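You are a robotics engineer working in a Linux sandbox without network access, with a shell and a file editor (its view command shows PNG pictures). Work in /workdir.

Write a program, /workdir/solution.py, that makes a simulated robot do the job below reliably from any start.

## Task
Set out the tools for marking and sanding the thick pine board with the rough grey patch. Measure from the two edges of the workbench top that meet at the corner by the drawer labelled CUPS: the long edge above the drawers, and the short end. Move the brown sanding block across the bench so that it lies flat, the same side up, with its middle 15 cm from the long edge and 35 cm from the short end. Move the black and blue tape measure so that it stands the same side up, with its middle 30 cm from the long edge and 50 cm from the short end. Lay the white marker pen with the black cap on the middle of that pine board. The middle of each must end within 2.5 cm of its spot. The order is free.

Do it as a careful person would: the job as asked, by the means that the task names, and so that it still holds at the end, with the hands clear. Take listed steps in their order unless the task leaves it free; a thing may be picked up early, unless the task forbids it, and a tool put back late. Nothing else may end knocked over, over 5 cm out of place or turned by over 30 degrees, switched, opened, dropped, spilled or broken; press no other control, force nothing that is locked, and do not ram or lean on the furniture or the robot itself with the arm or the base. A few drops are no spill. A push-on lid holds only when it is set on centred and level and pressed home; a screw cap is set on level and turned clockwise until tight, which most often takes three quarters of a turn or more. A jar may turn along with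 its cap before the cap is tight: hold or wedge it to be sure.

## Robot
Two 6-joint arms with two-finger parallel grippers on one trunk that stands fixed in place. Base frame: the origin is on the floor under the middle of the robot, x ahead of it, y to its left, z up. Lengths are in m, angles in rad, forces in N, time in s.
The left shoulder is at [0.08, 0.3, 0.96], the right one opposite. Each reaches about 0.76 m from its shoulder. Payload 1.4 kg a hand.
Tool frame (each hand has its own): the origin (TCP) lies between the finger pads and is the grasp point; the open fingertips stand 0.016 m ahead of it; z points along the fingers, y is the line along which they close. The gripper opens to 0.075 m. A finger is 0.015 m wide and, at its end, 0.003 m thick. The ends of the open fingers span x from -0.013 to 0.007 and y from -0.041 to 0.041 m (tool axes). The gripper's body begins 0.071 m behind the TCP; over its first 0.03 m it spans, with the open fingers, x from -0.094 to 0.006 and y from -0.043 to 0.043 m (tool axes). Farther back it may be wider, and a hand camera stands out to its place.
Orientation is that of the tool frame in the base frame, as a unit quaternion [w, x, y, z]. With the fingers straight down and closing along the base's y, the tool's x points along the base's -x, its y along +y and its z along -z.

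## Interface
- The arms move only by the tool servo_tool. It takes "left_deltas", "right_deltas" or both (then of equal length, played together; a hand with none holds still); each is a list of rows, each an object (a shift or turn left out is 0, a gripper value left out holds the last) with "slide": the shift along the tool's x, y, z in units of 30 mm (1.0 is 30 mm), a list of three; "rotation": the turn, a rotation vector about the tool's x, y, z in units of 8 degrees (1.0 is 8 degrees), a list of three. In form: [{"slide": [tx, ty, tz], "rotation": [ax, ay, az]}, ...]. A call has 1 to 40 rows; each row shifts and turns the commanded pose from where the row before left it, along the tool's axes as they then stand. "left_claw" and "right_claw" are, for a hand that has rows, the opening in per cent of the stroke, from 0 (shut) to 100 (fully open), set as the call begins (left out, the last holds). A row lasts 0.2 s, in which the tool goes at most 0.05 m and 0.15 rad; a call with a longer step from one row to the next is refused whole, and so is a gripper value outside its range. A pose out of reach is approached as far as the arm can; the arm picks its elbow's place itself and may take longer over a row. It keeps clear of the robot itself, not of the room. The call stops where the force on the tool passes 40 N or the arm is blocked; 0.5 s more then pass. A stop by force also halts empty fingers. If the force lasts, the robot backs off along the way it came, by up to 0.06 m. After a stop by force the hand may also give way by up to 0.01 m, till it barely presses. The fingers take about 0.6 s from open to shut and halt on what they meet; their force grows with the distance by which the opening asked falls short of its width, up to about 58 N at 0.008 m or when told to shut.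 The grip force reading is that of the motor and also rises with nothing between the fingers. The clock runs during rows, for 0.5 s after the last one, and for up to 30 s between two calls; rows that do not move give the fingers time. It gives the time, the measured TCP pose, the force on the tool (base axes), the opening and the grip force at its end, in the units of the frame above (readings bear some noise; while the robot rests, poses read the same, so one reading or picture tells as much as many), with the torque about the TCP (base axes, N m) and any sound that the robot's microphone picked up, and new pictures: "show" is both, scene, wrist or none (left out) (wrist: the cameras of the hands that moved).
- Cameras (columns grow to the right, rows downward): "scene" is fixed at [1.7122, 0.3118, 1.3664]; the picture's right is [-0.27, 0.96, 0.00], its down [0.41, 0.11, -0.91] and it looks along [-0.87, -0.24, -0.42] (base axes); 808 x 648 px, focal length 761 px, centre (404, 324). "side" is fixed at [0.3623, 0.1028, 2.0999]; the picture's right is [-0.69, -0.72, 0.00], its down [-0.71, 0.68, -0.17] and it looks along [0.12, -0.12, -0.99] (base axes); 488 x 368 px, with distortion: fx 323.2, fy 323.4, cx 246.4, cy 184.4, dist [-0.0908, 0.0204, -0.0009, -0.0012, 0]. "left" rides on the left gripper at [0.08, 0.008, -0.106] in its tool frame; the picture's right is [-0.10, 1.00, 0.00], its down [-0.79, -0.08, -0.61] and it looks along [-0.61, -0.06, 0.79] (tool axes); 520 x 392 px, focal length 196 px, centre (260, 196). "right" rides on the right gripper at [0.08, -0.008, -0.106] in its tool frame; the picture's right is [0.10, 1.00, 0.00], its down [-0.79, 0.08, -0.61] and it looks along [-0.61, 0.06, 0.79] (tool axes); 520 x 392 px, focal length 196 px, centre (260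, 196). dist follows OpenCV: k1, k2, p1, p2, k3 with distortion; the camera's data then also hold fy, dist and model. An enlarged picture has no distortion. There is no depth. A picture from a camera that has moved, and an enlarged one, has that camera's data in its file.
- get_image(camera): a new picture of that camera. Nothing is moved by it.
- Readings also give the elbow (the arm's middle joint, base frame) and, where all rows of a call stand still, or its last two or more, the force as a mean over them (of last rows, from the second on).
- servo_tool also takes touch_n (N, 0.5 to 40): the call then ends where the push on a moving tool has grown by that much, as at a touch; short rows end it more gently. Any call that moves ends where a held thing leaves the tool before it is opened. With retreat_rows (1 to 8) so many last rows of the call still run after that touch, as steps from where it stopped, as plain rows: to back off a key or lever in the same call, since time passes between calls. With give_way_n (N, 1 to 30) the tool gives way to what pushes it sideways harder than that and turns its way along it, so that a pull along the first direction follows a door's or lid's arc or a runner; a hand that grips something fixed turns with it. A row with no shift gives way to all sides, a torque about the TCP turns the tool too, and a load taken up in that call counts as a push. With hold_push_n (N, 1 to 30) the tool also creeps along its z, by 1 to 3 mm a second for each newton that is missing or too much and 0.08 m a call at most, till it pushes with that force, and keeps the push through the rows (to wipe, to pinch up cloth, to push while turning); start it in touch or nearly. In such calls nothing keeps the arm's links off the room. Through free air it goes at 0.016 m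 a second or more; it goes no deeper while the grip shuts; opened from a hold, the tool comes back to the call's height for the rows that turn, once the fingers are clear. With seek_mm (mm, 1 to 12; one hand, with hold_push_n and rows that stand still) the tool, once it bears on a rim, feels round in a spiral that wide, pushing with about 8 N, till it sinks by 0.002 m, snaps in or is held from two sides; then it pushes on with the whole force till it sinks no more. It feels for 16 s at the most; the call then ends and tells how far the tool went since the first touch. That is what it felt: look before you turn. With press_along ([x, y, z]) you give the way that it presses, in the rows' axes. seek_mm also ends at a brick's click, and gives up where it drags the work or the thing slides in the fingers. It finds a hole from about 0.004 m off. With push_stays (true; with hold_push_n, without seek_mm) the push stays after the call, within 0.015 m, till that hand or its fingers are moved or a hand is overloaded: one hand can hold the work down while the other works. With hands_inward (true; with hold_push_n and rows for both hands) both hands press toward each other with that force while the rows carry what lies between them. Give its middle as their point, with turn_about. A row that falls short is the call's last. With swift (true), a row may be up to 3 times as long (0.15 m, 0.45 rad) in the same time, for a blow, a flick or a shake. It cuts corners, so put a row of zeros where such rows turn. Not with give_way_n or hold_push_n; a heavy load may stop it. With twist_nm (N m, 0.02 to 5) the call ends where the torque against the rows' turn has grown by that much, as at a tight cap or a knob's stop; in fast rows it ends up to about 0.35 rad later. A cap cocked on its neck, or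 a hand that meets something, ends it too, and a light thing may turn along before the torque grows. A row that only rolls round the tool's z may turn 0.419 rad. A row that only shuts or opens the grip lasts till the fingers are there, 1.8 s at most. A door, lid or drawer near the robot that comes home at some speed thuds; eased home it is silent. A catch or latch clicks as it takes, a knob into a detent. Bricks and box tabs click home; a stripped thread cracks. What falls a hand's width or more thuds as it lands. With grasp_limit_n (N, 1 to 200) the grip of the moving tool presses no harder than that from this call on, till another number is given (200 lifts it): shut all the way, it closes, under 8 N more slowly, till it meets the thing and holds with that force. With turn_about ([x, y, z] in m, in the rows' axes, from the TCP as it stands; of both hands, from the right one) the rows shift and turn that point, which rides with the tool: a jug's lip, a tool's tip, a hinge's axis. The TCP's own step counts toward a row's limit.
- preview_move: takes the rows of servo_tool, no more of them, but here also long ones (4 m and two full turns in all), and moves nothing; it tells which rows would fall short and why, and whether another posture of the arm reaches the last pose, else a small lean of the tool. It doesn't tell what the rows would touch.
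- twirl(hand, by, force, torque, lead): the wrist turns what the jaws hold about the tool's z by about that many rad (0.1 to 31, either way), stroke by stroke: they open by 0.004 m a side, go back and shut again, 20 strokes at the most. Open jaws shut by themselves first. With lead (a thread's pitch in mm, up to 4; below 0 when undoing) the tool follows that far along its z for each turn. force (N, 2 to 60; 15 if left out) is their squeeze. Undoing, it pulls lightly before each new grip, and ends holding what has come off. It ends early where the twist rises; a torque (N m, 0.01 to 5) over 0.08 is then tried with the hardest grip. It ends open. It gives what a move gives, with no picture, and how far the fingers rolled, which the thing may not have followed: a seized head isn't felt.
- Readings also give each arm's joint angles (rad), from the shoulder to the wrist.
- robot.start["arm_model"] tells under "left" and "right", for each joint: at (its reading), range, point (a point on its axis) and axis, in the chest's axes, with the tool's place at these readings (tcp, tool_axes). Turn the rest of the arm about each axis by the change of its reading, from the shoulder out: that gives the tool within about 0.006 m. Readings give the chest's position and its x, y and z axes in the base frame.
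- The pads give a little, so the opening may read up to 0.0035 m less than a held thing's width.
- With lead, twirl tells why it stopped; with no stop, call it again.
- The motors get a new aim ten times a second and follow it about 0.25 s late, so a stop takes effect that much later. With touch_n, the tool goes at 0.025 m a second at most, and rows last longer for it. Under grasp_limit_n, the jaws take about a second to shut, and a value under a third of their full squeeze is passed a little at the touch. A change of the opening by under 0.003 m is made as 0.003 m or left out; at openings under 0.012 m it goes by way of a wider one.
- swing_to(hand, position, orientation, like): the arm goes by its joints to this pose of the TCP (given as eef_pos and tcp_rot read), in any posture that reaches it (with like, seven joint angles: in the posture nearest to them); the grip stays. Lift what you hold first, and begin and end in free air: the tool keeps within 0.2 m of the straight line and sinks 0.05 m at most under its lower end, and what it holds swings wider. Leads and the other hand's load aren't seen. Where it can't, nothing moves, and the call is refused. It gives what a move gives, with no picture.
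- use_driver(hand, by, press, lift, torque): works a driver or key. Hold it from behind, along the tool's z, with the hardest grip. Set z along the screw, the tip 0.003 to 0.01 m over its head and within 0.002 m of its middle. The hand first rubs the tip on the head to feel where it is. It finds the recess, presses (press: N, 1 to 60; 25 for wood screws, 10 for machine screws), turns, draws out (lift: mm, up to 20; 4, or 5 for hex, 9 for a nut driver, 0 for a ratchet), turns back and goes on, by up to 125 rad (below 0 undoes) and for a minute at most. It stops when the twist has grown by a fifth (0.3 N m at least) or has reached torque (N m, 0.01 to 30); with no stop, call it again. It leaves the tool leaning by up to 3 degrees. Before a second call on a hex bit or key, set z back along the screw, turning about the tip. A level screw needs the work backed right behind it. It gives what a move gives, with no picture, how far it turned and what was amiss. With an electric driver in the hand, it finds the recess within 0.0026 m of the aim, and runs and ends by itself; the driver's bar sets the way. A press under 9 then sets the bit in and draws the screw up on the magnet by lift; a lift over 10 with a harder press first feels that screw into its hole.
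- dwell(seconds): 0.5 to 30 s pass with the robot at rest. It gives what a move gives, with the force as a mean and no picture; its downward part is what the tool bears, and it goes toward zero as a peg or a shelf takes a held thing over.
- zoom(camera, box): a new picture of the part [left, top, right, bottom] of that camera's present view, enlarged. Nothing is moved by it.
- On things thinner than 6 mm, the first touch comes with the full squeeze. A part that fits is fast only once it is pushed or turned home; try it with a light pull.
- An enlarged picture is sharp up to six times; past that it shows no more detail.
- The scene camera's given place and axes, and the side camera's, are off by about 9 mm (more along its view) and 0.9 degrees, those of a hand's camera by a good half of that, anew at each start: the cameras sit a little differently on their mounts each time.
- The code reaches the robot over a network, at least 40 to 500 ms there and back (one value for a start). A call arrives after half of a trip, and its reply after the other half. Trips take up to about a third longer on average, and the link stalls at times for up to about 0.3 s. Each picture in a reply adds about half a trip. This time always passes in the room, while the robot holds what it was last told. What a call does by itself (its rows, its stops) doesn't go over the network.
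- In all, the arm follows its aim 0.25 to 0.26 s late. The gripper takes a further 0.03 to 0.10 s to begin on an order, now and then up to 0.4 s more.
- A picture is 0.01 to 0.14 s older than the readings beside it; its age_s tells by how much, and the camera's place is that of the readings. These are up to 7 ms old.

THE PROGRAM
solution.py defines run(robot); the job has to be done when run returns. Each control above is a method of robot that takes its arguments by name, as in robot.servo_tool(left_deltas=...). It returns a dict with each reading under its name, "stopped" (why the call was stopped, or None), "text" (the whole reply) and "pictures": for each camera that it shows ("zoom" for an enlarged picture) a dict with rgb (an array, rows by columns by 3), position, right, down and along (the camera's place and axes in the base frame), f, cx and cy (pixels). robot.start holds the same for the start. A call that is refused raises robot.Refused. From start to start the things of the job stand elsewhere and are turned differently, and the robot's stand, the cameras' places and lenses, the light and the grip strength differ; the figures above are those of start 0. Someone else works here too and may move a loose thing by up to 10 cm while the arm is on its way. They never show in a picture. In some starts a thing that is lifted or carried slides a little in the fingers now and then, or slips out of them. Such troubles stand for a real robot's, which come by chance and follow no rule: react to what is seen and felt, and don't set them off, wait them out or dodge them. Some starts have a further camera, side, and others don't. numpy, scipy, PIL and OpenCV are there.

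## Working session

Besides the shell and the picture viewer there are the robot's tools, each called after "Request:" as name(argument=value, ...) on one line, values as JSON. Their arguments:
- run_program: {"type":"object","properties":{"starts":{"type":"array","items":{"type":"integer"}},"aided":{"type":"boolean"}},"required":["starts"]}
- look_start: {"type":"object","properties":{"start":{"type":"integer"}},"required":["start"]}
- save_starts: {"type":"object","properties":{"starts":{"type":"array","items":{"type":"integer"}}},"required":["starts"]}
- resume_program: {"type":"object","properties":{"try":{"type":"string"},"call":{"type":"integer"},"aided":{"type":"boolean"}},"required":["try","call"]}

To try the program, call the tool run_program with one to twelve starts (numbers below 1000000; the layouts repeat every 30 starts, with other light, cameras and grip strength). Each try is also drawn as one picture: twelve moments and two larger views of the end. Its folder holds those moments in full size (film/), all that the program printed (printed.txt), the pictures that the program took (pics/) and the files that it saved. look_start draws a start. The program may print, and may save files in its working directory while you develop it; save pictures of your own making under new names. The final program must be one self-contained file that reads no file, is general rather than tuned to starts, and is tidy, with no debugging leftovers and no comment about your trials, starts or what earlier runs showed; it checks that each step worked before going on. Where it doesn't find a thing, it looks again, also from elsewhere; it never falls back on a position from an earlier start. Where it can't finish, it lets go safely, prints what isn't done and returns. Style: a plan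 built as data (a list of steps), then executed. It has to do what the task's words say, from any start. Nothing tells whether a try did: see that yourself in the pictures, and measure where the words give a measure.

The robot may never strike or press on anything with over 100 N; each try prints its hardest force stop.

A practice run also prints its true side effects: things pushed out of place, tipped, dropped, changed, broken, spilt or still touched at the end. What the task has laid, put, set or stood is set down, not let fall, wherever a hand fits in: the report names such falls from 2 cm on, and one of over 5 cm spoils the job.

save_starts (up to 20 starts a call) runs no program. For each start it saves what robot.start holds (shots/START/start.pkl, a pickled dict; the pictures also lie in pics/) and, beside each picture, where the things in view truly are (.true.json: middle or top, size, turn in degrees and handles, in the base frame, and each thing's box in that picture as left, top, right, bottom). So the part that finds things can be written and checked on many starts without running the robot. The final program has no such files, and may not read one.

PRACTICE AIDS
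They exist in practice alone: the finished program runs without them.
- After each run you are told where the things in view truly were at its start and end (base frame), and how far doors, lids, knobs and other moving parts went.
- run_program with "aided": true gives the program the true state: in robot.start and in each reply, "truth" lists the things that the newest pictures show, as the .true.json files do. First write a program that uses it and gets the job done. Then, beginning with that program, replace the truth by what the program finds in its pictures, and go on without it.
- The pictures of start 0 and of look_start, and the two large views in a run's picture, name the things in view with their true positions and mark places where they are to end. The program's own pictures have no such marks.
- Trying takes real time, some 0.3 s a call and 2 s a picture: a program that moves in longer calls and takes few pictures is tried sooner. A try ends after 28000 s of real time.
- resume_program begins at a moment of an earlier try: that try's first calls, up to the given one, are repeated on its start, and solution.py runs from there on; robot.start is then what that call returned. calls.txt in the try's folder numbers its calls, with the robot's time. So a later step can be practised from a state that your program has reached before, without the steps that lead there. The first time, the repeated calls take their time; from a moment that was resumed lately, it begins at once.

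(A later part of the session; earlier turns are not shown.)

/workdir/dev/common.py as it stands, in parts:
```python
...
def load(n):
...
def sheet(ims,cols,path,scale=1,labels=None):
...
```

View /workdir/view/a.png

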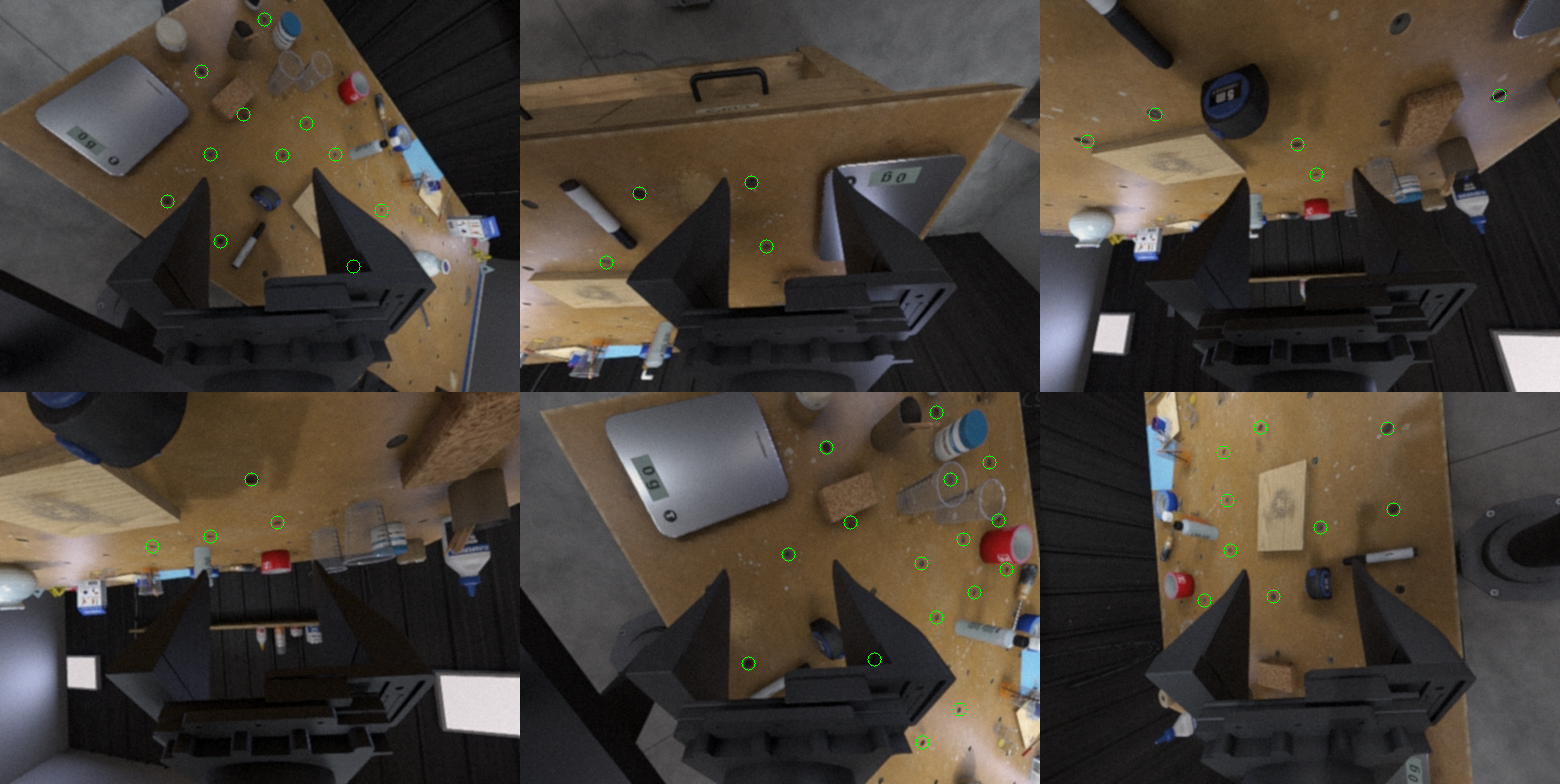

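```bash
cd /workdir; ls; ls dev dev/src runs; cat dev/src/10_kin.py
```

```text
dev
pics
runs
shots
solution.py
start0
view
dev:
D.pkl
common.py
exp1.py
kin.py
mot.py
src
t1.py
t2.py
t3.py
t4.py
t5.py
t6.py
t7.py
vis.py

dev/src:
10_kin.py
20_cal.py

runs:
003_start1
004_start11
004_start16
004_start7
005_start11
005_start16
005_start7
import itertools
from dataclasses import dataclass, field, replace

import cv2
import numpy as np
from scipy import ndimage
from scipy.optimize import least_squares
from scipy.spatial.transform import Rotation

# ----------------------------------------------------------------------------------------------
# The arms. Joints are counted alike for both: swivel, shoulder, elbow, pitch, yaw, roll.
# ----------------------------------------------------------------------------------------------
HANDS = ("left", "right")
SIDE = {"left": 1.0, "right": -1.0}
ARM_BASE = {hand: np.array([0.06, 0.3 * SIDE[hand], 0.96]) for hand in HANDS}
SHOULDER, UPPER_ARM, FOREARM, FOREARM_BEND, WRIST = 0.02, 0.264, 0.25224, 0.24017, 0.074
WRIST_TO_TCP = np.array([0.044, 0.0, 0.1663])
JOINT_MIN = np.array([-2.58, -1.535, 0.035, -1.535, -1.535, -2.059])
JOINT_MAX = np.array([2.58, 2.059, 3.054, 1.535, 1.535, 2.059])
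FINGERS_DOWN = np.diag([-1.0, 1.0, -1.0])
STROKE = 0.075
UP = np.array([0.0, 0.0, 1.0])


def turn(axis, angle):
    """Rotation matrices about x, y or z (axis 0, 1 or 2) for an angle or an array of angles."""
    angle = np.asarray(angle, float)
    i, j = (axis + 1) % 3, (axis + 2) % 3
    matrix = np.zeros(angle.shape + (3, 3))
    matrix[..., axis, axis] = 1.0
    matrix[..., i, i] = matrix[..., j, j] = np.cos(angle)
    matrix[..., j, i] = np.sin(angle)
    matrix[..., i, j] = -np.sin(angle)
    return matrix


def small_turn(vector):
    return Rotation.from_rotvec(vector.reshape(-1, 3)).as_matrix().reshape(vector.shape + (3,))


def apply(matrix, vector):
    return np.einsum("...ij,...j->...i", matrix, vector)


def transposed(matrix):
    return np.swapaxes(matrix, -1, -2)


def wrap(angle, period=2 * np.pi):
    return (angle + period / 2) % period - period / 2


def tool_axes(heading, lean, roll=0.0):
    """Fingers down, leaning by `lean` toward `heading`, then rolled about their own line."""
    return turn(2, heading) @ turn(1, -np.asarray(lean)) @ turn(2, roll) @ FINGERS_DOWN


def forward(q):
    """Place and axes of the tool, from the arm's base."""
    upper, fore, wrist = np.moveaxis(np.cumsum(q[..., 1:4], -1), -1, 0)
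    fore = fore - FOREARM_BEND
    out = SHOULDER + UPPER_ARM * np.sin(upper) + FOREARM * np.sin(fore) + WRIST * np.sin(wrist)
    up = UPPER_ARM * np.cos(upper) + FOREARM * np.cos(fore) + WRIST * np.cos(wrist)
    axes = turn(2, q[..., 0]) @ turn(1, wrist - np.pi) @ turn(0, q[..., 4]) @ turn(2, q[..., 5])
    axes = axes @ FINGERS_DOWN
    centre = np.stack([out * np.cos(q[..., 0]), out * np.sin(q[..., 0]), up], -1)
    return centre + axes @ WRIST_TO_TCP, axes


def inverse(place, axes):
    """Joint angles for a tool pose, and how far (m) the arm could still stretch there."""
    centre = place - axes @ WRIST_TO_TCP
    swivel = np.arctan2(centre[..., 1], centre[..., 0])
    local = turn(2, -swivel) @ axes @ FINGERS_DOWN
    wrist = np.pi + np.arctan2(local[..., 0, 2], local[..., 2, 2])
    out = np.hypot(centre[..., 0], centre[..., 1]) - SHOULDER - WRIST * np.sin(wrist)
    up = centre[..., 2] - WRIST * np.cos(wrist)
    span = np.hypot(out, up)
    bend = np.arccos(np.clip((span**2 - UPPER_ARM**2 - FOREARM**2) / (2 * UPPER_ARM * FOREARM), -1, 1))
    upper = np.arctan2(out, up) - np.arctan2(FOREARM * np.sin(bend), UPPER_ARM + FOREARM * np.cos(bend))
    elbow = bend + FOREARM_BEND
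    q = np.stack([swivel, upper, elbow, wrist - upper - elbow,
                  np.arcsin(np.clip(-local[..., 1, 2], -1, 1)),
                  np.arctan2(local[..., 1, 0], local[..., 1, 1])], -1)
    return q, UPPER_ARM + FOREARM - span


def gravity_load(q):
    """Relative torque of the arm's weight on each joint."""
    upper, fore, wrist = np.moveaxis(np.cumsum(q[..., 1:4], -1), -1, 0)
    pitch = np.sin(wrist) * np.cos(q[..., 4])
    elbow = np.sin(fore - FOREARM_BEND) + 0.25 * pitch
    none = np.zeros_like(pitch)
    return np.stack([none, np.sin(upper) + 0.7 * elbow, elbow, pitch,
                     np.sin(q[..., 4]) * np.cos(wrist), none], -1)


def read_joints(reply, hand):
    a, side = reply[hand + "_joint angles"], SIDE[hand]
    return np.array([-side * a[0], a[1], a[3], a[4], side * (a[5] - np.pi / 2), side * a[6]])


def straight(start, end, step=0.01, angle=0.05):
    """Poses along the straight way between two tool poses, both included."""
    spin = Rotation.from_matrix(start[1].T @ end[1]).as_rotvec()
    count = max(np.linalg.norm(end[0] - start[0]) / step, np.linalg.norm(spin) / angle, 1)
    share = np.linspace(0, 1, int(np.ceil(count)) + 1)[:, None]
    return start[0] + share * (end[0] - start[0]), start[1] @ small_turn(share * spin)
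```

```bash
cd /workdir; cat dev/src/20_cal.py; cat dev/common.py
```

```text
# ----------------------------------------------------------------------------------------------
# Pictures and calibration. Everything is reckoned in the bench frame: its origin is one of the
# dog holes in the top, x runs away from the long edge, y toward the CUPS end and z up.
# ----------------------------------------------------------------------------------------------
BENCH_HEIGHT = 0.9
HOLE_PITCH = 0.1524
# The two fingertips and the outer corners of the open fingers' roots, in the tool frame.
FINGER_MARKS = np.array([[0.003, -0.039, 0.015], [0.003, 0.039, 0.015],
                         [0.0016, -0.064, -0.0587], [-0.001, 0.0635, -0.066]])


@dataclass
class Shot:
    """A picture with its lens and the camera's pose in the bench frame."""
    camera: str
    rgb: np.ndarray
    f: float
    centre: np.ndarray
    joints: np.ndarray = None
    place: np.ndarray = None
    axes: np.ndarray = None
    hidden: np.ndarray = None

    def pixels(self, points):
        return self.project((points - self.place) @ self.axes)

    def project(self, local):
        return local[..., :2] / np.maximum(local[..., 2:], 1e-3) * self.f + self.centre

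    def rays(self, pixels):
        flat = (pixels - self.centre) / self.f
        return np.concatenate([flat, np.ones(flat.shape[:-1] + (1,))], -1)

    def sample(self, image, points):
        """An image's values at a table of points, and whether each is in view."""
        pixels = np.clip(self.pixels(points), -9, 9999).astype(np.float32)
        seen = cv2.remap(np.uint8(~self.hidden), pixels, None, cv2.INTER_NEAREST) > 0
        return cv2.remap(image, pixels, None, cv2.INTER_LINEAR, borderMode=cv2.BORDER_REPLICATE), seen

    def on_bench(self, pixels):
        return meet_bench(self.place, self.rays(pixels) @ self.axes.T)


def meet_bench(place, rays):
    return (place - rays * place[..., 2:] / np.minimum(rays[..., 2:], -1e-3))[..., :2]


def find_holes(shot):
    """Pixels of the dark spots of a dog hole's size that wood surrounds on all sides."""
    cell = 0.0025
    reach = min(4.5 * shot.place[2], 0.8) if shot.camera in HANDS else 0.7
    middle = shot.place[:2] if shot.camera in HANDS else shot.on_bench(shot.centre)
    offsets = np.arange(-reach, reach, cell)
    points = np.stack(np.meshgrid(middle[0] + offsets, middle[1] + offsets, [0.0], indexing="ij"), -1)[:, :, 0]
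    top, seen = shot.sample(cv2.GaussianBlur(shot.rgb, (0, 0), 0.6).astype(np.float32), points)
    away = np.linalg.norm(points - shot.place, axis=-1)
    seen &= (shot.place[2] > 0.2 * away) & (away**2 < 0.012 * shot.f * shot.place[2])
    top = cv2.GaussianBlur(top * seen[..., None], (0, 0), 0.003 / cell)
    red = top[..., 0] + 3
    angles = np.arange(12) * np.pi / 6
    shifts = np.round(0.02 / cell * np.c_[np.cos(angles), np.sin(angles)]).astype(int)
    rim = np.array([np.roll(red, shift, (0, 1)) for shift in shifts])
    rim_blue = np.mean([np.roll(top[..., 2], shift, (0, 1)) for shift in shifts], 0)
    core = cv2.GaussianBlur(red, (0, 0), 0.003 / cell)
    hole = (core < 0.84 * rim.min(0)) & (rim.min(0) > 0.72 * rim.mean(0)) & (rim_blue < 0.9 * rim.mean(0))
    hole &= (core == cv2.erode(core, np.ones((7, 7)))) & (top[..., 2] > 0.5 * top[..., 0])
    holes = []
    for i, j in np.argwhere(hole[8:-8, 8:-8]) + 8:
        window = np.s_[i - 7:i + 8, j - 7:j + 8]
        depth = rim[:, i, j].mean() - core[i, j]
        weight = np.clip((rim[:, i, j].mean() - red[window]) / depth - 0.35, 0, 0.35)
        holes.append(np.tensordot(weight, points[window], 2) / weight.sum())
    return shot.pixels(np.reshape(holes, (-1, 3)))


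class Calibration:
    """A Kalman filter over the robot's stand and the errors of its joints and camera mounts.

    It is fed with the dog holes and the fingers that the pictures show, and tells where a tool
    or a camera truly is in the bench frame.
    """

    def __init__(self, start):
        degree = np.pi / 180
        priors = {"stand": ([0, 0, -BENCH_HEIGHT, 0], [0.03, 0.03, 0.004, 3 * degree])}
        self.mounts = {}
        for camera, picture in start["pictures"].items():
            place = np.array(picture["position"], float)
            axes = np.array([picture["right"], picture["down"], picture["along"]]).T
            axes = Rotation.from_matrix(axes).as_matrix()
            if camera in HANDS:
                tcp, tool = forward(read_joints(start, camera))
                place, axes = tool.T @ (place - ARM_BASE[camera] - tcp), tool.T @ axes
                priors[camera, "mount"] = np.zeros(6), [0.005] * 3 + [0.5 * degree] * 3
                priors[camera, "base"] = np.zeros(5), [0.015, 0.008, 0.008, 0.4 * degree, 0.7 * degree]
                priors[camera, "zero"] = np.zeros(6), np.array([0.8, 1, 1.5, 3, 3, 3]) * degree
                priors[camera, "sag"] = (np.array([0, 0.4, 0.7, 0.5, 0.3, 0]) * degree,
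                                         np.array([0.01, 0.5, 0.9, 0.8, 0.6, 0.01]) * degree)
                priors[camera, "play"] = np.zeros(6), np.array([0.12, 0.12, 0.12, 0.25, 0.25, 0.25]) * degree
            else:
                priors[camera, "mount"] = np.zeros(6), [0.012] * 3 + [0.8 * degree] * 3
            self.mounts[camera] = place, axes
        ends = np.cumsum([len(mean) for mean, _ in priors.values()])
        self.at = {key: slice(end - len(priors[key][0]), end) for key, end in zip(priors, ends)}
        self.state = np.concatenate([mean for mean, _ in priors.values()])
        self.prior_spread = np.concatenate([spread for _, spread in priors.values()])
        self.covariance = np.diag(self.prior_spread**2)
        self.last_joints = {}
        self.anchored = False
        self.random = np.random.default_rng(0)

    def _stand(self, state):
        stand = state[..., self.at["stand"]]
        return stand[..., :3], turn(2, stand[..., 3])

    def _base(self, hand, state):
        place, axes = self._stand(state)
        error = state[..., self.at[hand, "base"]]
        return (place + apply(axes, ARM_BASE[hand] + error[..., :3]),
                axes @ turn(0, error[..., 3]) @ turn(1, error[..., 4]))

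    def _joint_error(self, hand, q, state):
        zero, play, sag = (state[..., self.at[hand, part]] for part in ("zero", "play", "sag"))
        return zero + play + sag * gravity_load(q)

    def _mount(self, camera, state):
        error = state[..., self.at[camera, "mount"]]
        place, axes = self.mounts[camera]
        return place + error[..., :3], small_turn(error[..., 3:]) @ axes

    def base(self, hand):
        return self._base(hand, self.state)[0]

    def mount(self, camera):
        return self._mount(camera, self.state)

    def tool(self, hand, q, state=None):
        """The true pose of the tool at joint readings q."""
        state = self.state if state is None else state
        base, base_axes = self._base(hand, state)
        place, axes = forward(q + self._joint_error(hand, q, state))
        return base + apply(base_axes, place), base_axes @ axes

    def joints(self, hand, place, axes):
        """The joint readings that give a true pose, and the reach (m) left in hand there."""
        base, base_axes = self._base(hand, self.state)
        true, stretch = inverse((place - base) @ base_axes, base_axes.T @ axes)
        q = true - self._joint_error(hand, true, self.state)
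        bend = np.maximum(q[..., 2] - FOREARM_BEND, 0)
        stretch = np.minimum(stretch, (UPPER_ARM + FOREARM) * (1 - np.cos(bend / 2)))
        swing = np.minimum(q - JOINT_MIN, JOINT_MAX - q).min(-1)
        return q, np.minimum(stretch, 0.12 * swing)

    def camera(self, shot, state=None):
        state = self.state if state is None else state
        carrier = self.tool(shot.camera, shot.joints, state) if shot.camera in HANDS else self._stand(state)
        place, axes = self._mount(shot.camera, state)
        return carrier[0] + apply(carrier[1], place), carrier[1] @ axes

    def _update(self, predict, seen, noise, guess):
        """Iterated, outlier-proof update. Gives the state, its covariance, the misfits and a cost."""
        state, step = guess, 1e-5
        for _ in range(5):
            trials = predict(np.vstack([state, state + step * np.eye(len(state))]))
            slope = (trials[1:] - trials[0]).reshape(len(state), -1).T / step
            misfit = seen - trials[0]
            spread = np.repeat(noise**2 + np.sum(misfit**2, -1) / 8, 2)
            total = slope @ self.covariance @ slope.T + np.diag(spread)
            gain = np.linalg.solve(total, slope @ self.covariance).T
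            state = self.state + gain @ (misfit.ravel() + slope @ (state - self.state))
        change = state - self.state
        return (state, self.covariance - gain @ total @ gain.T,
                np.linalg.norm(seen - predict(state[None])[0], axis=-1),
                change @ np.linalg.solve(self.covariance, change))

    def _loosen(self, hand, q):
        """What is known of the play in the joints fades as the arm moves on."""
        keep = np.exp(-np.linalg.norm(q - self.last_joints.get(hand, q)) / 0.6)
        self.last_joints[hand] = q
        play = self.at[hand, "play"]
        self.state[play] *= keep
        self.covariance[play] *= keep
        self.covariance[:, play] *= keep
        self.covariance[play, play] += np.diag((1 - keep**2) * self.prior_spread[play]**2)

    def register(self, shot):
        """Learn from the holes in a picture and set its pose. Gives the number of holes that fit."""
        if shot.camera in HANDS:
            self._loosen(shot.camera, shot.joints)
        shot.place, shot.axes = self.camera(shot)
        holes = find_holes(shot)
        if len(holes) < (2 if self.anchored else 6):
            return 0
        draws = self.random.normal(size=(3000, len(self.state))) @ np.linalg.cholesky(self.covariance).T
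        trials = self.state + np.vstack([0 * draws[0], draws])

        def spots(states):
            place, axes = self.camera(shot, states)
            return meet_bench(place[..., None, :], shot.rays(holes) @ transposed(axes))

        found = spots(trials)
        if not self.anchored:
            phase = np.angle(np.exp(2j * np.pi * found / HOLE_PITCH).sum(1)) * HOLE_PITCH / (2 * np.pi)
            trials[:, :2] -= phase
            found -= phase[:, None]
        scores = np.exp(-np.sum(wrap(found, HOLE_PITCH)**2, -1) / (2 * 0.015**2)).sum(1)
        results = []
        for guess in trials[np.argsort(-scores)[:4]]:
            if not self.anchored:
                self.state[:2] = guess[:2]
            for tolerance in (0.03, 0.012):
                found = spots(guess)
                near = np.linalg.norm(wrap(found, HOLE_PITCH), axis=-1) < tolerance
                if near.sum() < 2:
                    break
                grid = np.c_[np.round(found[near] / HOLE_PITCH) * HOLE_PITCH, np.zeros(near.sum())]

                def predict(states):
                    place, axes = self.camera(shot, states)
                    return shot.project((grid - place[:, None]) @ axes)

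                guess, covariance, misfit, cost = self._update(predict, holes[near], 0.6, guess)
            else:
                fitting = int(np.sum(misfit < 2.0))
                results.append((6 * fitting - cost, fitting, guess, covariance))
        merit, fitting, state, covariance = max(results, key=lambda result: result[0], default=(0, 0, 0, 0))
        if merit <= 0 or fitting < max(2 if self.anchored else 6, len(holes) / 3):
            return 0
        self.state, self.covariance, self.anchored = state, covariance, True
        shot.place, shot.axes = self.camera(shot)
        return fitting

    def register_fingers(self, shot, marks, seen):
        """Learn a hand camera's mount from the pixels at which it shows marks on the fingers."""
        def predict(states):
            place, axes = self._mount(shot.camera, states)
            return shot.project((marks - place[:, None]) @ axes)

        state, covariance, misfit, cost = self._update(predict, seen, 1.0, self.state)
        if misfit.max() > 3.0 or cost > 40:
            return False
        self.state, self.covariance = state, covariance
        return True

import pickle, json, numpy as np, cv2, glob
def load(n):
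    s=pickle.load(open(f'/workdir/shots/{n}/start.pkl','rb'))
    T={}
    for f in glob.glob(f'/workdir/shots/{n}/pics/*.true.json'):
        cam=f.split('_')[-1].split('.')[0]
        for t in json.load(open(f))['things']:
            d=T.setdefault(t['name'],dict(t,boxes={}))
            if 'box' in t: d['boxes'][cam]=t['box']
    return s,T
def sheet(ims,cols,path,scale=1,labels=None):
    h=max(i.shape[0] for i in ims); w=max(i.shape[1] for i in ims)
    rows=(len(ims)+cols-1)//cols
    out=np.zeros((rows*h,cols*w,3),np.uint8)
    for k,i in enumerate(ims):
        if i.ndim==2: i=np.dstack([i]*3)
        i=np.ascontiguousarray(i).copy()
        if labels is not None: cv2.putText(i,str(labels[k]),(4,16),0,0.55,(255,255,0),1,cv2.LINE_AA)
        out[k//cols*h:k//cols*h+i.shape[0],k%cols*w:k%cols*w+i.shape[1]]=i
    if scale!=1: out=cv2.resize(out,None,fx=scale,fy=scale,interpolation=cv2.INTER_AREA if scale<1 else cv2.INTER_CUBIC)
    cv2.imwrite(path,out[...,::-1])
```

```bash
cd /workdir; cat dev/t6.py; echo ------; cat dev/t7.py; echo -----; cat dev/mot.py; echo ------; cat dev/exp1.py
```

```text
exec(open('src/10_kin.py').read()+open('src/20_cal.py').read())
from common import *
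import time
np.set_printoptions(precision=1,suppress=True,linewidth=190)
def marks(shots,guess):
    st=np.array([cv2.GaussianBlur(s.rgb,(0,0),0.7) for s in shots]).astype(float)
    w=(st[...,0]-st[...,2]).max(0); m=(w<0.4*np.median(w[150:200,220:300])).astype(np.uint8)
    n,lab=cv2.connectedComponents(m); m=lab==lab[350,260]; pts=np.argwhere(m)[:,::-1].astype(float)
    out=[]
    for g,d,r in zip(guess,([0,-1],[0,-1],[-1,0],[1,0]),(25,25,50,50)):
        p=pts[np.linalg.norm(pts-g,axis=1)<r]; s=p@d; q=p[s>=s.max()-1].mean(0); out.append(q+np.array(d)*(s.max()+0.5-q@d))
    return np.array(out)
M=[]
for n in (16,7,11):
    L=pickle.load(open(f'../runs/005_start{n}/log.pkl','rb')); cal=Calibration(L[0][1]); S={'left':[],'right':[]}
    order=[x for x in L if x[0][0] in HANDS and x[0][1]=='look']; order=[order[9]]+order[:9]+order[10:]
    o=[];t0=time.time()
    for t,r in order:
        h=t[0]; p=r['pictures'][h]; s=Shot(h,p['rgb'],p['f'],np.array([p['cx'],p['cy']])-0.5,read_joints(r,h)); S[h].append(s)
        a=cal.tool(h,s.joints)[0]; k=cal.register(s)
        if n==11 and len(S[h])<3: print(k,len(find_holes(s)),cal.state[:4]*[1000,1000,1000,57])
        o.append((k,round(float(np.linalg.norm(cal.tool(h,s.joints)[0]-a)*1000),1)))
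    T=load(n)[1]; e=T['workbench end']['top']; c=np.array([e[0]-0.49,e[1]+0.21]); print(n,'stand',wrap(cal.state[:2]+c+[0.087,-0.143],HOLE_PITCH)*1000,cal.state[2]*1000,np.degrees(cal.state[3]),[cal.state[cal.at[h,'base']]*1000 for h in HANDS]);print([np.degrees(cal.state[cal.at[h,'zero']]) for h in HANDS])
    for h in HANDS:
        pl,ax=cal.mounts[h]; g=S[h][0].project((FINGER_MARKS-pl)@ax); m=marks(S[h],g); print(h,(m-g).ravel()); M.append((pl,ax,m))
s=S['left'][0]

def res(x):
    F=np.array([[x[0],-0.039,x[1]],[x[0],0.039,x[1]],x[2:5],x[5:8]]); o=[(x[:8]-x0)/[0.002,0.001,0.01,0.003,0.01,0.01,0.003,0.01]]
    for i,(pl,ax,m) in enumerate(M):
        e=x[8+6*i:14+6*i]; G=F if i%2==0 else (F*[1,-1,1])[[1,0,3,2]]; o+=[(s.project((G-pl-e[:3])@small_turn(e[3:])@ax)-m).ravel()/0.7,e[:3]/0.005,e[3:]/0.009]
    return np.concatenate(o)
x0=np.r_[0.002,0.015,0.006,-0.066,-0.064,0.006,0.066,-0.064]
r=least_squares(res,np.r_[x0,np.zeros(6*len(M))],x_scale=0.01); print(r.x[:8]*1000,r.cost); print(r.x[8:].reshape(-1,6)*[1000,1000,1000,57,57,57]); print(r.fun[8:].reshape(-1,14)[:,:8])
------
exec(open('src/10_kin.py').read()+open('src/20_cal.py').read())
from common import *
import time
np.set_printoptions(precision=1,suppress=True,linewidth=190)
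ims=[]
for n in (16,7,11):
    L=pickle.load(open(f'../runs/005_start{n}/log.pkl','rb')); cal=Calibration(L[0][1])
    order=[x for x in L if x[0][0] in HANDS and x[0][1]=='look']; order=[order[9]]+order[:9]+order[10:]
    o=[];t0=time.time()
    for i,(t,r) in enumerate(order):
        h=t[0]; p=r['pictures'][h]; s=Shot(h,p['rgb'],p['f'],np.array([p['cx'],p['cy']])-0.5,read_joints(r,h),hidden=np.zeros(p['rgb'].shape[:2],bool))
        a=cal.tool(h,s.joints)[0]; k=cal.register(s); H=find_holes(s); o.append(f'{k}/{len(H)}:{np.linalg.norm(cal.tool(h,s.joints)[0]-a)*1000:.1f}')
        if n==11 and i in (0,1,4,5,8,9):
            im=s.rgb.copy(); ims.append(im)
            for u in H: cv2.circle(im,tuple(np.round(u).astype(int).tolist()),7,(0,255,0))
    print(n,time.time()-t0,*o)
    T=load(n)[1]; e=T['workbench end']['top']; c=np.array([e[0]-0.49,e[1]+0.21]); print(n,'stand',wrap(cal.state[:2]+c+[0.087,-0.143],HOLE_PITCH)*1000,cal.state[2]*1000,np.degrees(cal.state[3]),[cal.state[cal.at[h,'base']]*1000 for h in HANDS])
    for cam in ('scene',):
        p=L[0][1]['pictures'][cam]; s=Shot(cam,p['rgb'],p['f'],np.array([p['cx'],p['cy']])-0.5,hidden=np.zeros(p['rgb'].shape[:2],bool)); print(cam,cal.register(s),len(find_holes(s)))
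sheet(ims,3,'../view/a.png')
-----
import pickle
def pose(r,h):
    q=r[h+'_tcp_rot']; return np.array(r[h+'_eef_pos']),Rot.from_quat([q[1],q[2],q[3],q[0]]).as_matrix()
def torows(poses):
    out=[]
    for (p,R),(p1,R1) in zip(poses,poses[1:]):
        out.append({'slide':(R.T@(p1-p)/0.03).tolist(),'rotation':(Rot.from_matrix(R.T@R1).as_rotvec()/np.radians(8)).tolist()})
    return out
def jpath(h,q0,q1,step=0.03,ang=0.11):
    for n in range(1,200):
        P,R=fk(h,np.linspace(q0,q1,n+1))
        if np.linalg.norm(np.diff(P,axis=0),axis=1).max()<step and Rot.from_matrix(R[:-1].transpose(0,2,1)@R[1:]).magnitude().max()<ang: return list(zip(P,R))
def lpath(p,R,p1,R1,step=0.03,ang=0.11):
    w=Rot.from_matrix(R.T@R1).as_rotvec(); n=int(max(1,np.ceil(np.linalg.norm(p1-p)/step),np.ceil(np.linalg.norm(w)/ang)))
    return [(p+(p1-p)*k/n,R@Rot.from_rotvec(w*k/n).as_matrix()) for k in range(n+1)]
class Dev:
    def __init__(s,robot):
        s.robot=robot; s.r=robot.start; s.log=[('start',robot.start)]; s.cmd={h:pose(s.r,h) for h in ('left','right')}
    def rec(s,tag,r):
        s.log.append((tag,r)); return r
    def play(s,h,path,tag='',**kw):
        rows=torows(path)+[{'slide':[0,0,0]}]*kw.pop('hold',1)
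        while rows:
            last=len(rows)<=40
            r=s.robot.servo_tool(**{h+'_deltas':rows[:40]},**(kw if last else {})); rows=rows[40:]
        s.r=s.rec((h,tag,path[-1]),r); s.cmd[h]=path[-1]
        pm,Rm=pose(r,h)
        print(h,tag,'t',r['time'],'p',pm,'err',np.round((pm-path[-1][0])*1000,1),np.round(np.degrees(Rot.from_matrix(Rm@path[-1][1].T).as_rotvec()),1),'F',r[h+'_wrist_force'],'open',r[h+'_opening'],r[h+'_grip_force'],r['stopped'],'SHORT' if 'out of reach' in r['text'] else '')
        if r['stopped'] or 'out of reach' in r['text']: s.cmd[h]=(pm,Rm)
        return r
    def goj(s,h,p,R,tag='',**kw):
        q,m,sl=ik(h,np.array(p,float),R)
        if m<0 or sl<0: print('unreachable',h,p,q,m,sl); return None
        return s.play(h,jpath(h,ik(h,*s.cmd[h])[0],q),tag,**kw)
    def gol(s,h,p,R=None,tag='',step=0.03,**kw):
        return s.play(h,lpath(*s.cmd[h],np.array(p,float),s.cmd[h][1] if R is None else R,step),tag,**kw)
    def zoom_at(s,cam,P,size,tag=''):
        c=s.robot.start['pictures'][cam]; d=np.array(P)-c['position']; z=d@c['along']; u=c['cx']+c['f']*(d@c['right'])/z; v=c['cy']+c['f']*(d@c['down'])/z; k=c['f']*size/z/2
        H,W=c['rgb'].shape[:2]
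        try: return s.rec(('zoom',cam,tag),s.robot.zoom(camera=cam,box=[int(max(0,u-k*1.25)),int(max(0,v-k)),int(min(W,u+k*1.25)),int(min(H,v+k))]))
        except s.robot.Refused as e: print('refused',e)
    def save(s): pickle.dump(s.log,open('log.pkl','wb'))
------
POSES=[(0,0.25,1.42,5,0,0),(-25,0.45,1.15,10,0,0),(-30,0.65,0.75,22,0,0),(-15,0.75,0.55,35,0,0),(-15,0.9,0.5,50,0,0),(-25,0.5,0.95,20,60,0),(-35,0.45,0.9,20,90,-30),(-20,0.45,0.9,20,-90,30),(-10,0.5,0.6,35,100,-35),(-30,0.2,0.8,42,-110,30),(0,0.25,1.42,5,0,0)]
def Q(sg,yaw,q2,q3,tilt,roll,side):
    return np.array([sg*np.radians(yaw),q2,q3,np.pi-np.radians(tilt)-q2-q3,sg*np.radians(side),sg*np.radians(roll)])
def run(robot):
    np.set_printoptions(precision=4,suppress=True,linewidth=200)
    d=Dev(robot)
    for h in ('left','right'):
        p,R=d.cmd[h]
        if p[2]<1.0: d.gol(h,[p[0],p[1],1.03])
    for h,sg in (('left',1),('right',-1)):
        for P in POSES:
            p,R=fk(h,Q(sg,*P))
            r=d.goj(h,p,R,tag='look',show='wrist',hold=2)
            if r and h=='left' and (P[3] in (35,) or P[4] in (60,)):
                c=np.array(p)-R[:,2]*0.09
                d.zoom_at('scene',c,0.33); d.zoom_at('side',c,0.33)
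        d.goj(h,[0.3,sg*0.4,1.03],tool(sg*20,0))
    d.save()
```

View /workdir/start0/pics/000_scene.png

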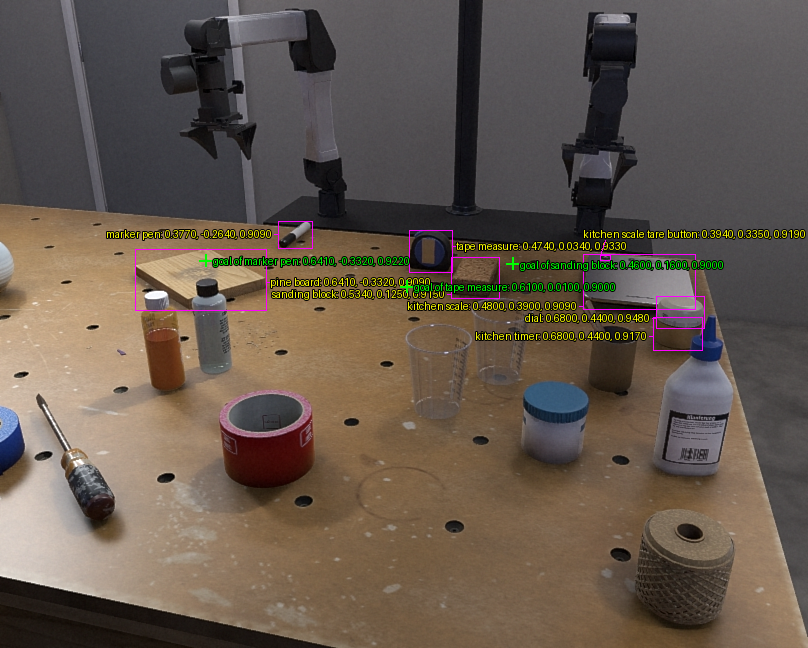

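```bash
cd /workdir/dev; python t7.py; ls ../runs/005_start11 ../runs/005_start11/pics | head -60
```

```text
16 4.6739819049835205 0/9:76.7 0/4:0.0 6/7:72.6 10/10:2.3 5/4:3.4 3/4:5.9 9/10:8.2 12/13:8.4 6/8:1.3 13/13:0.5 4/3:2.4 7/8:10.2 4/4:3.9 8/8:2.2 10/10:2.9 6/7:1.0 9/10:3.0 7/8:1.3 11/14:1.4 11/12:0.4 20/20:1.2 7/8:1.2
16 stand [-7.2  0.1] -900.1314520834352 0.39209230530183564 [array([-6.2,  1.4, -2.1,  2.2, -3.3]), array([  4.7,   0.5,   1.5,  -2.6, -13.2])]
scene 20 25
7 4.654752016067505 16/19:77.8 4/5:6.2 9/10:1.9 12/14:2.0 10/10:3.6 6/6:4.8 10/12:3.0 15/20:0.9 17/19:0.8 16/15:1.3 4/4:1.0 8/10:5.2 8/9:3.8 6/8:3.3 9/10:4.0 7/8:1.2 9/9:1.5 7/9:0.4 13/14:2.3 14/14:0.8 18/17:1.1 10/10:0.9
7 stand [4.2 1.7] -900.5483403479467 -0.459818881724717 [array([ 5.8,  2.1, -2.9,  0.2, -7.7]), array([ -3.1,  -2.6,   0.7,  -1.3, -17.5])]
scene 21 28
11 5.067898273468018 9/11:42.4 4/4:5.1 6/8:2.2 7/9:1.2 4/5:2.7 4/4:1.1 5/8:0.6 13/15:1.9 14/16:1.1 9/9:1.1 4/5:0.4 6/9:12.1 8/10:4.6 9/11:4.9 7/8:6.1 5/5:3.1 10/10:2.0 11/14:0.4 14/16:2.1 13/11:2.3 14/15:1.8 7/10:1.8
11 stand [8.  0.5] -900.8700893142627 -0.45374233274460357 [array([-6.9,  0.4, -0.1, -1. , -7.5]), array([  8.2,  -0.9,  -3.4,  -4.8, -15.9])]
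scene 6 7
../runs/005_start11:
calls.txt
film
film.png
log.pkl
pics
printed.txt
solution.py

../runs/005_start11/pics:
000_left.json
000_left.png
000_right.json
000_right.png
000_scene.json
000_scene.png
000_side.json
000_side.png
003_left.json
003_left.png
005_left.json
005_left.png
006_left.json
006_left.png
007_left.json
007_left.png
009_zoom.json
009_zoom.png
010_zoom.json
010_zoom.png
011_left.json
011_left.png
012_left.json
012_left.png
014_zoom.json
014_zoom.png
015_zoom.json
015_zoom.png
016_left.json
016_left.png
017_left.json
017_left.png
019_left.json
019_left.png
021_zoom.json
021_zoom.png
022_zoom.json
022_zoom.png
023_left.json
023_left.png
025_left.json
025_left.png
028_right.json
028_right.png
029_right.json
029_right.png
031_right.json
031_right.png
032_right.json
032_right.png
```

View /workdir/view/a.png

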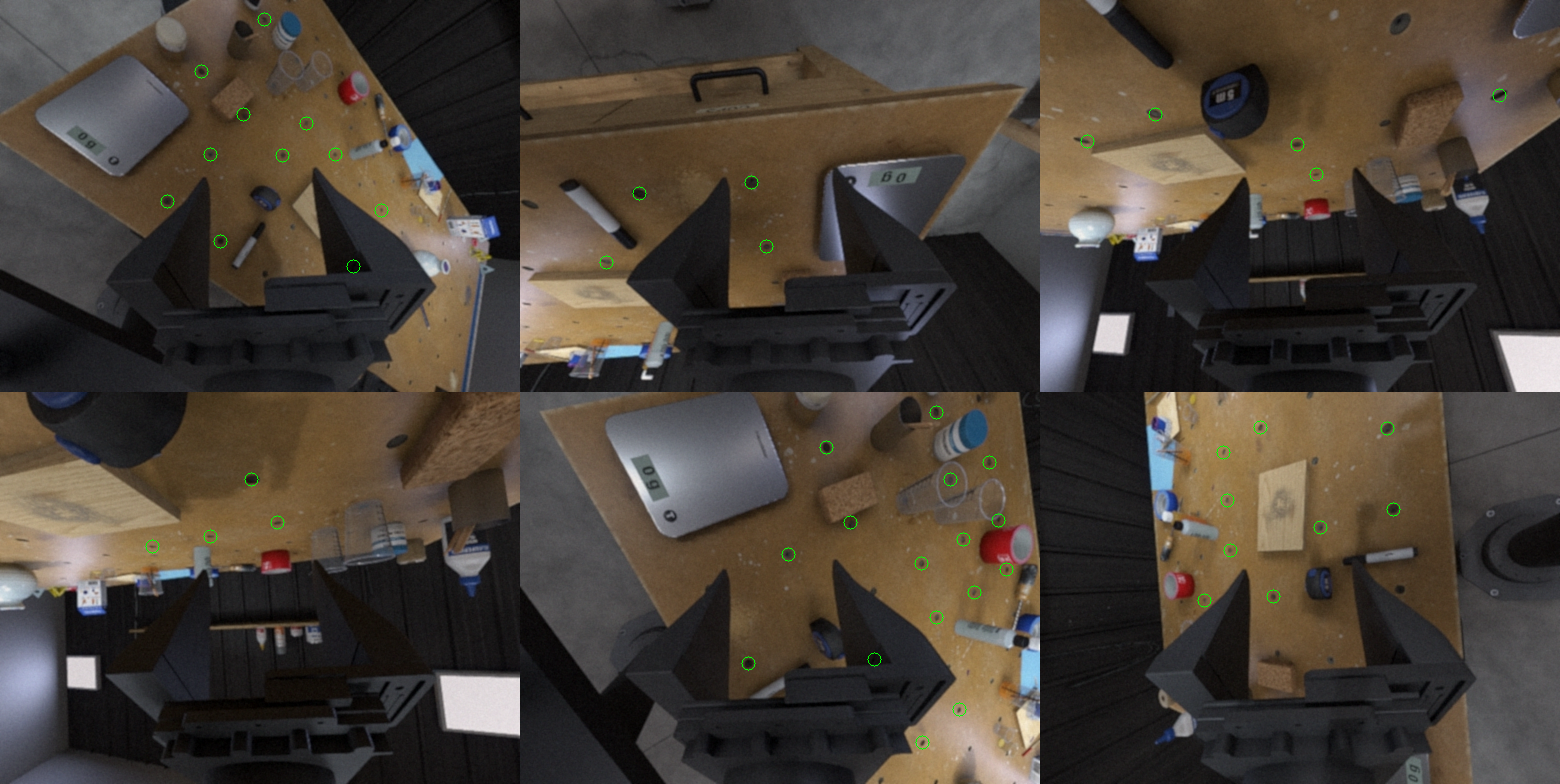

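```bash
cd /workdir/dev; cat > t8.py <<'E'
from common import *
L=pickle.load(open('../runs/005_start7/log.pkl','rb'))+pickle.load(open('../runs/005_start16/log.pkl','rb'))
ims=[r['pictures']['zoom']['rgb'] for t,r in L if t[0]=='zoom' and t[1]=='scene']
ims=[np.clip((i/255.)**0.6*255,0,255).astype(np.uint8) for i in ims]
sheet(ims,3,'../view/a.png',0.62)
E
python t8.py
```

```text
(no output)
```

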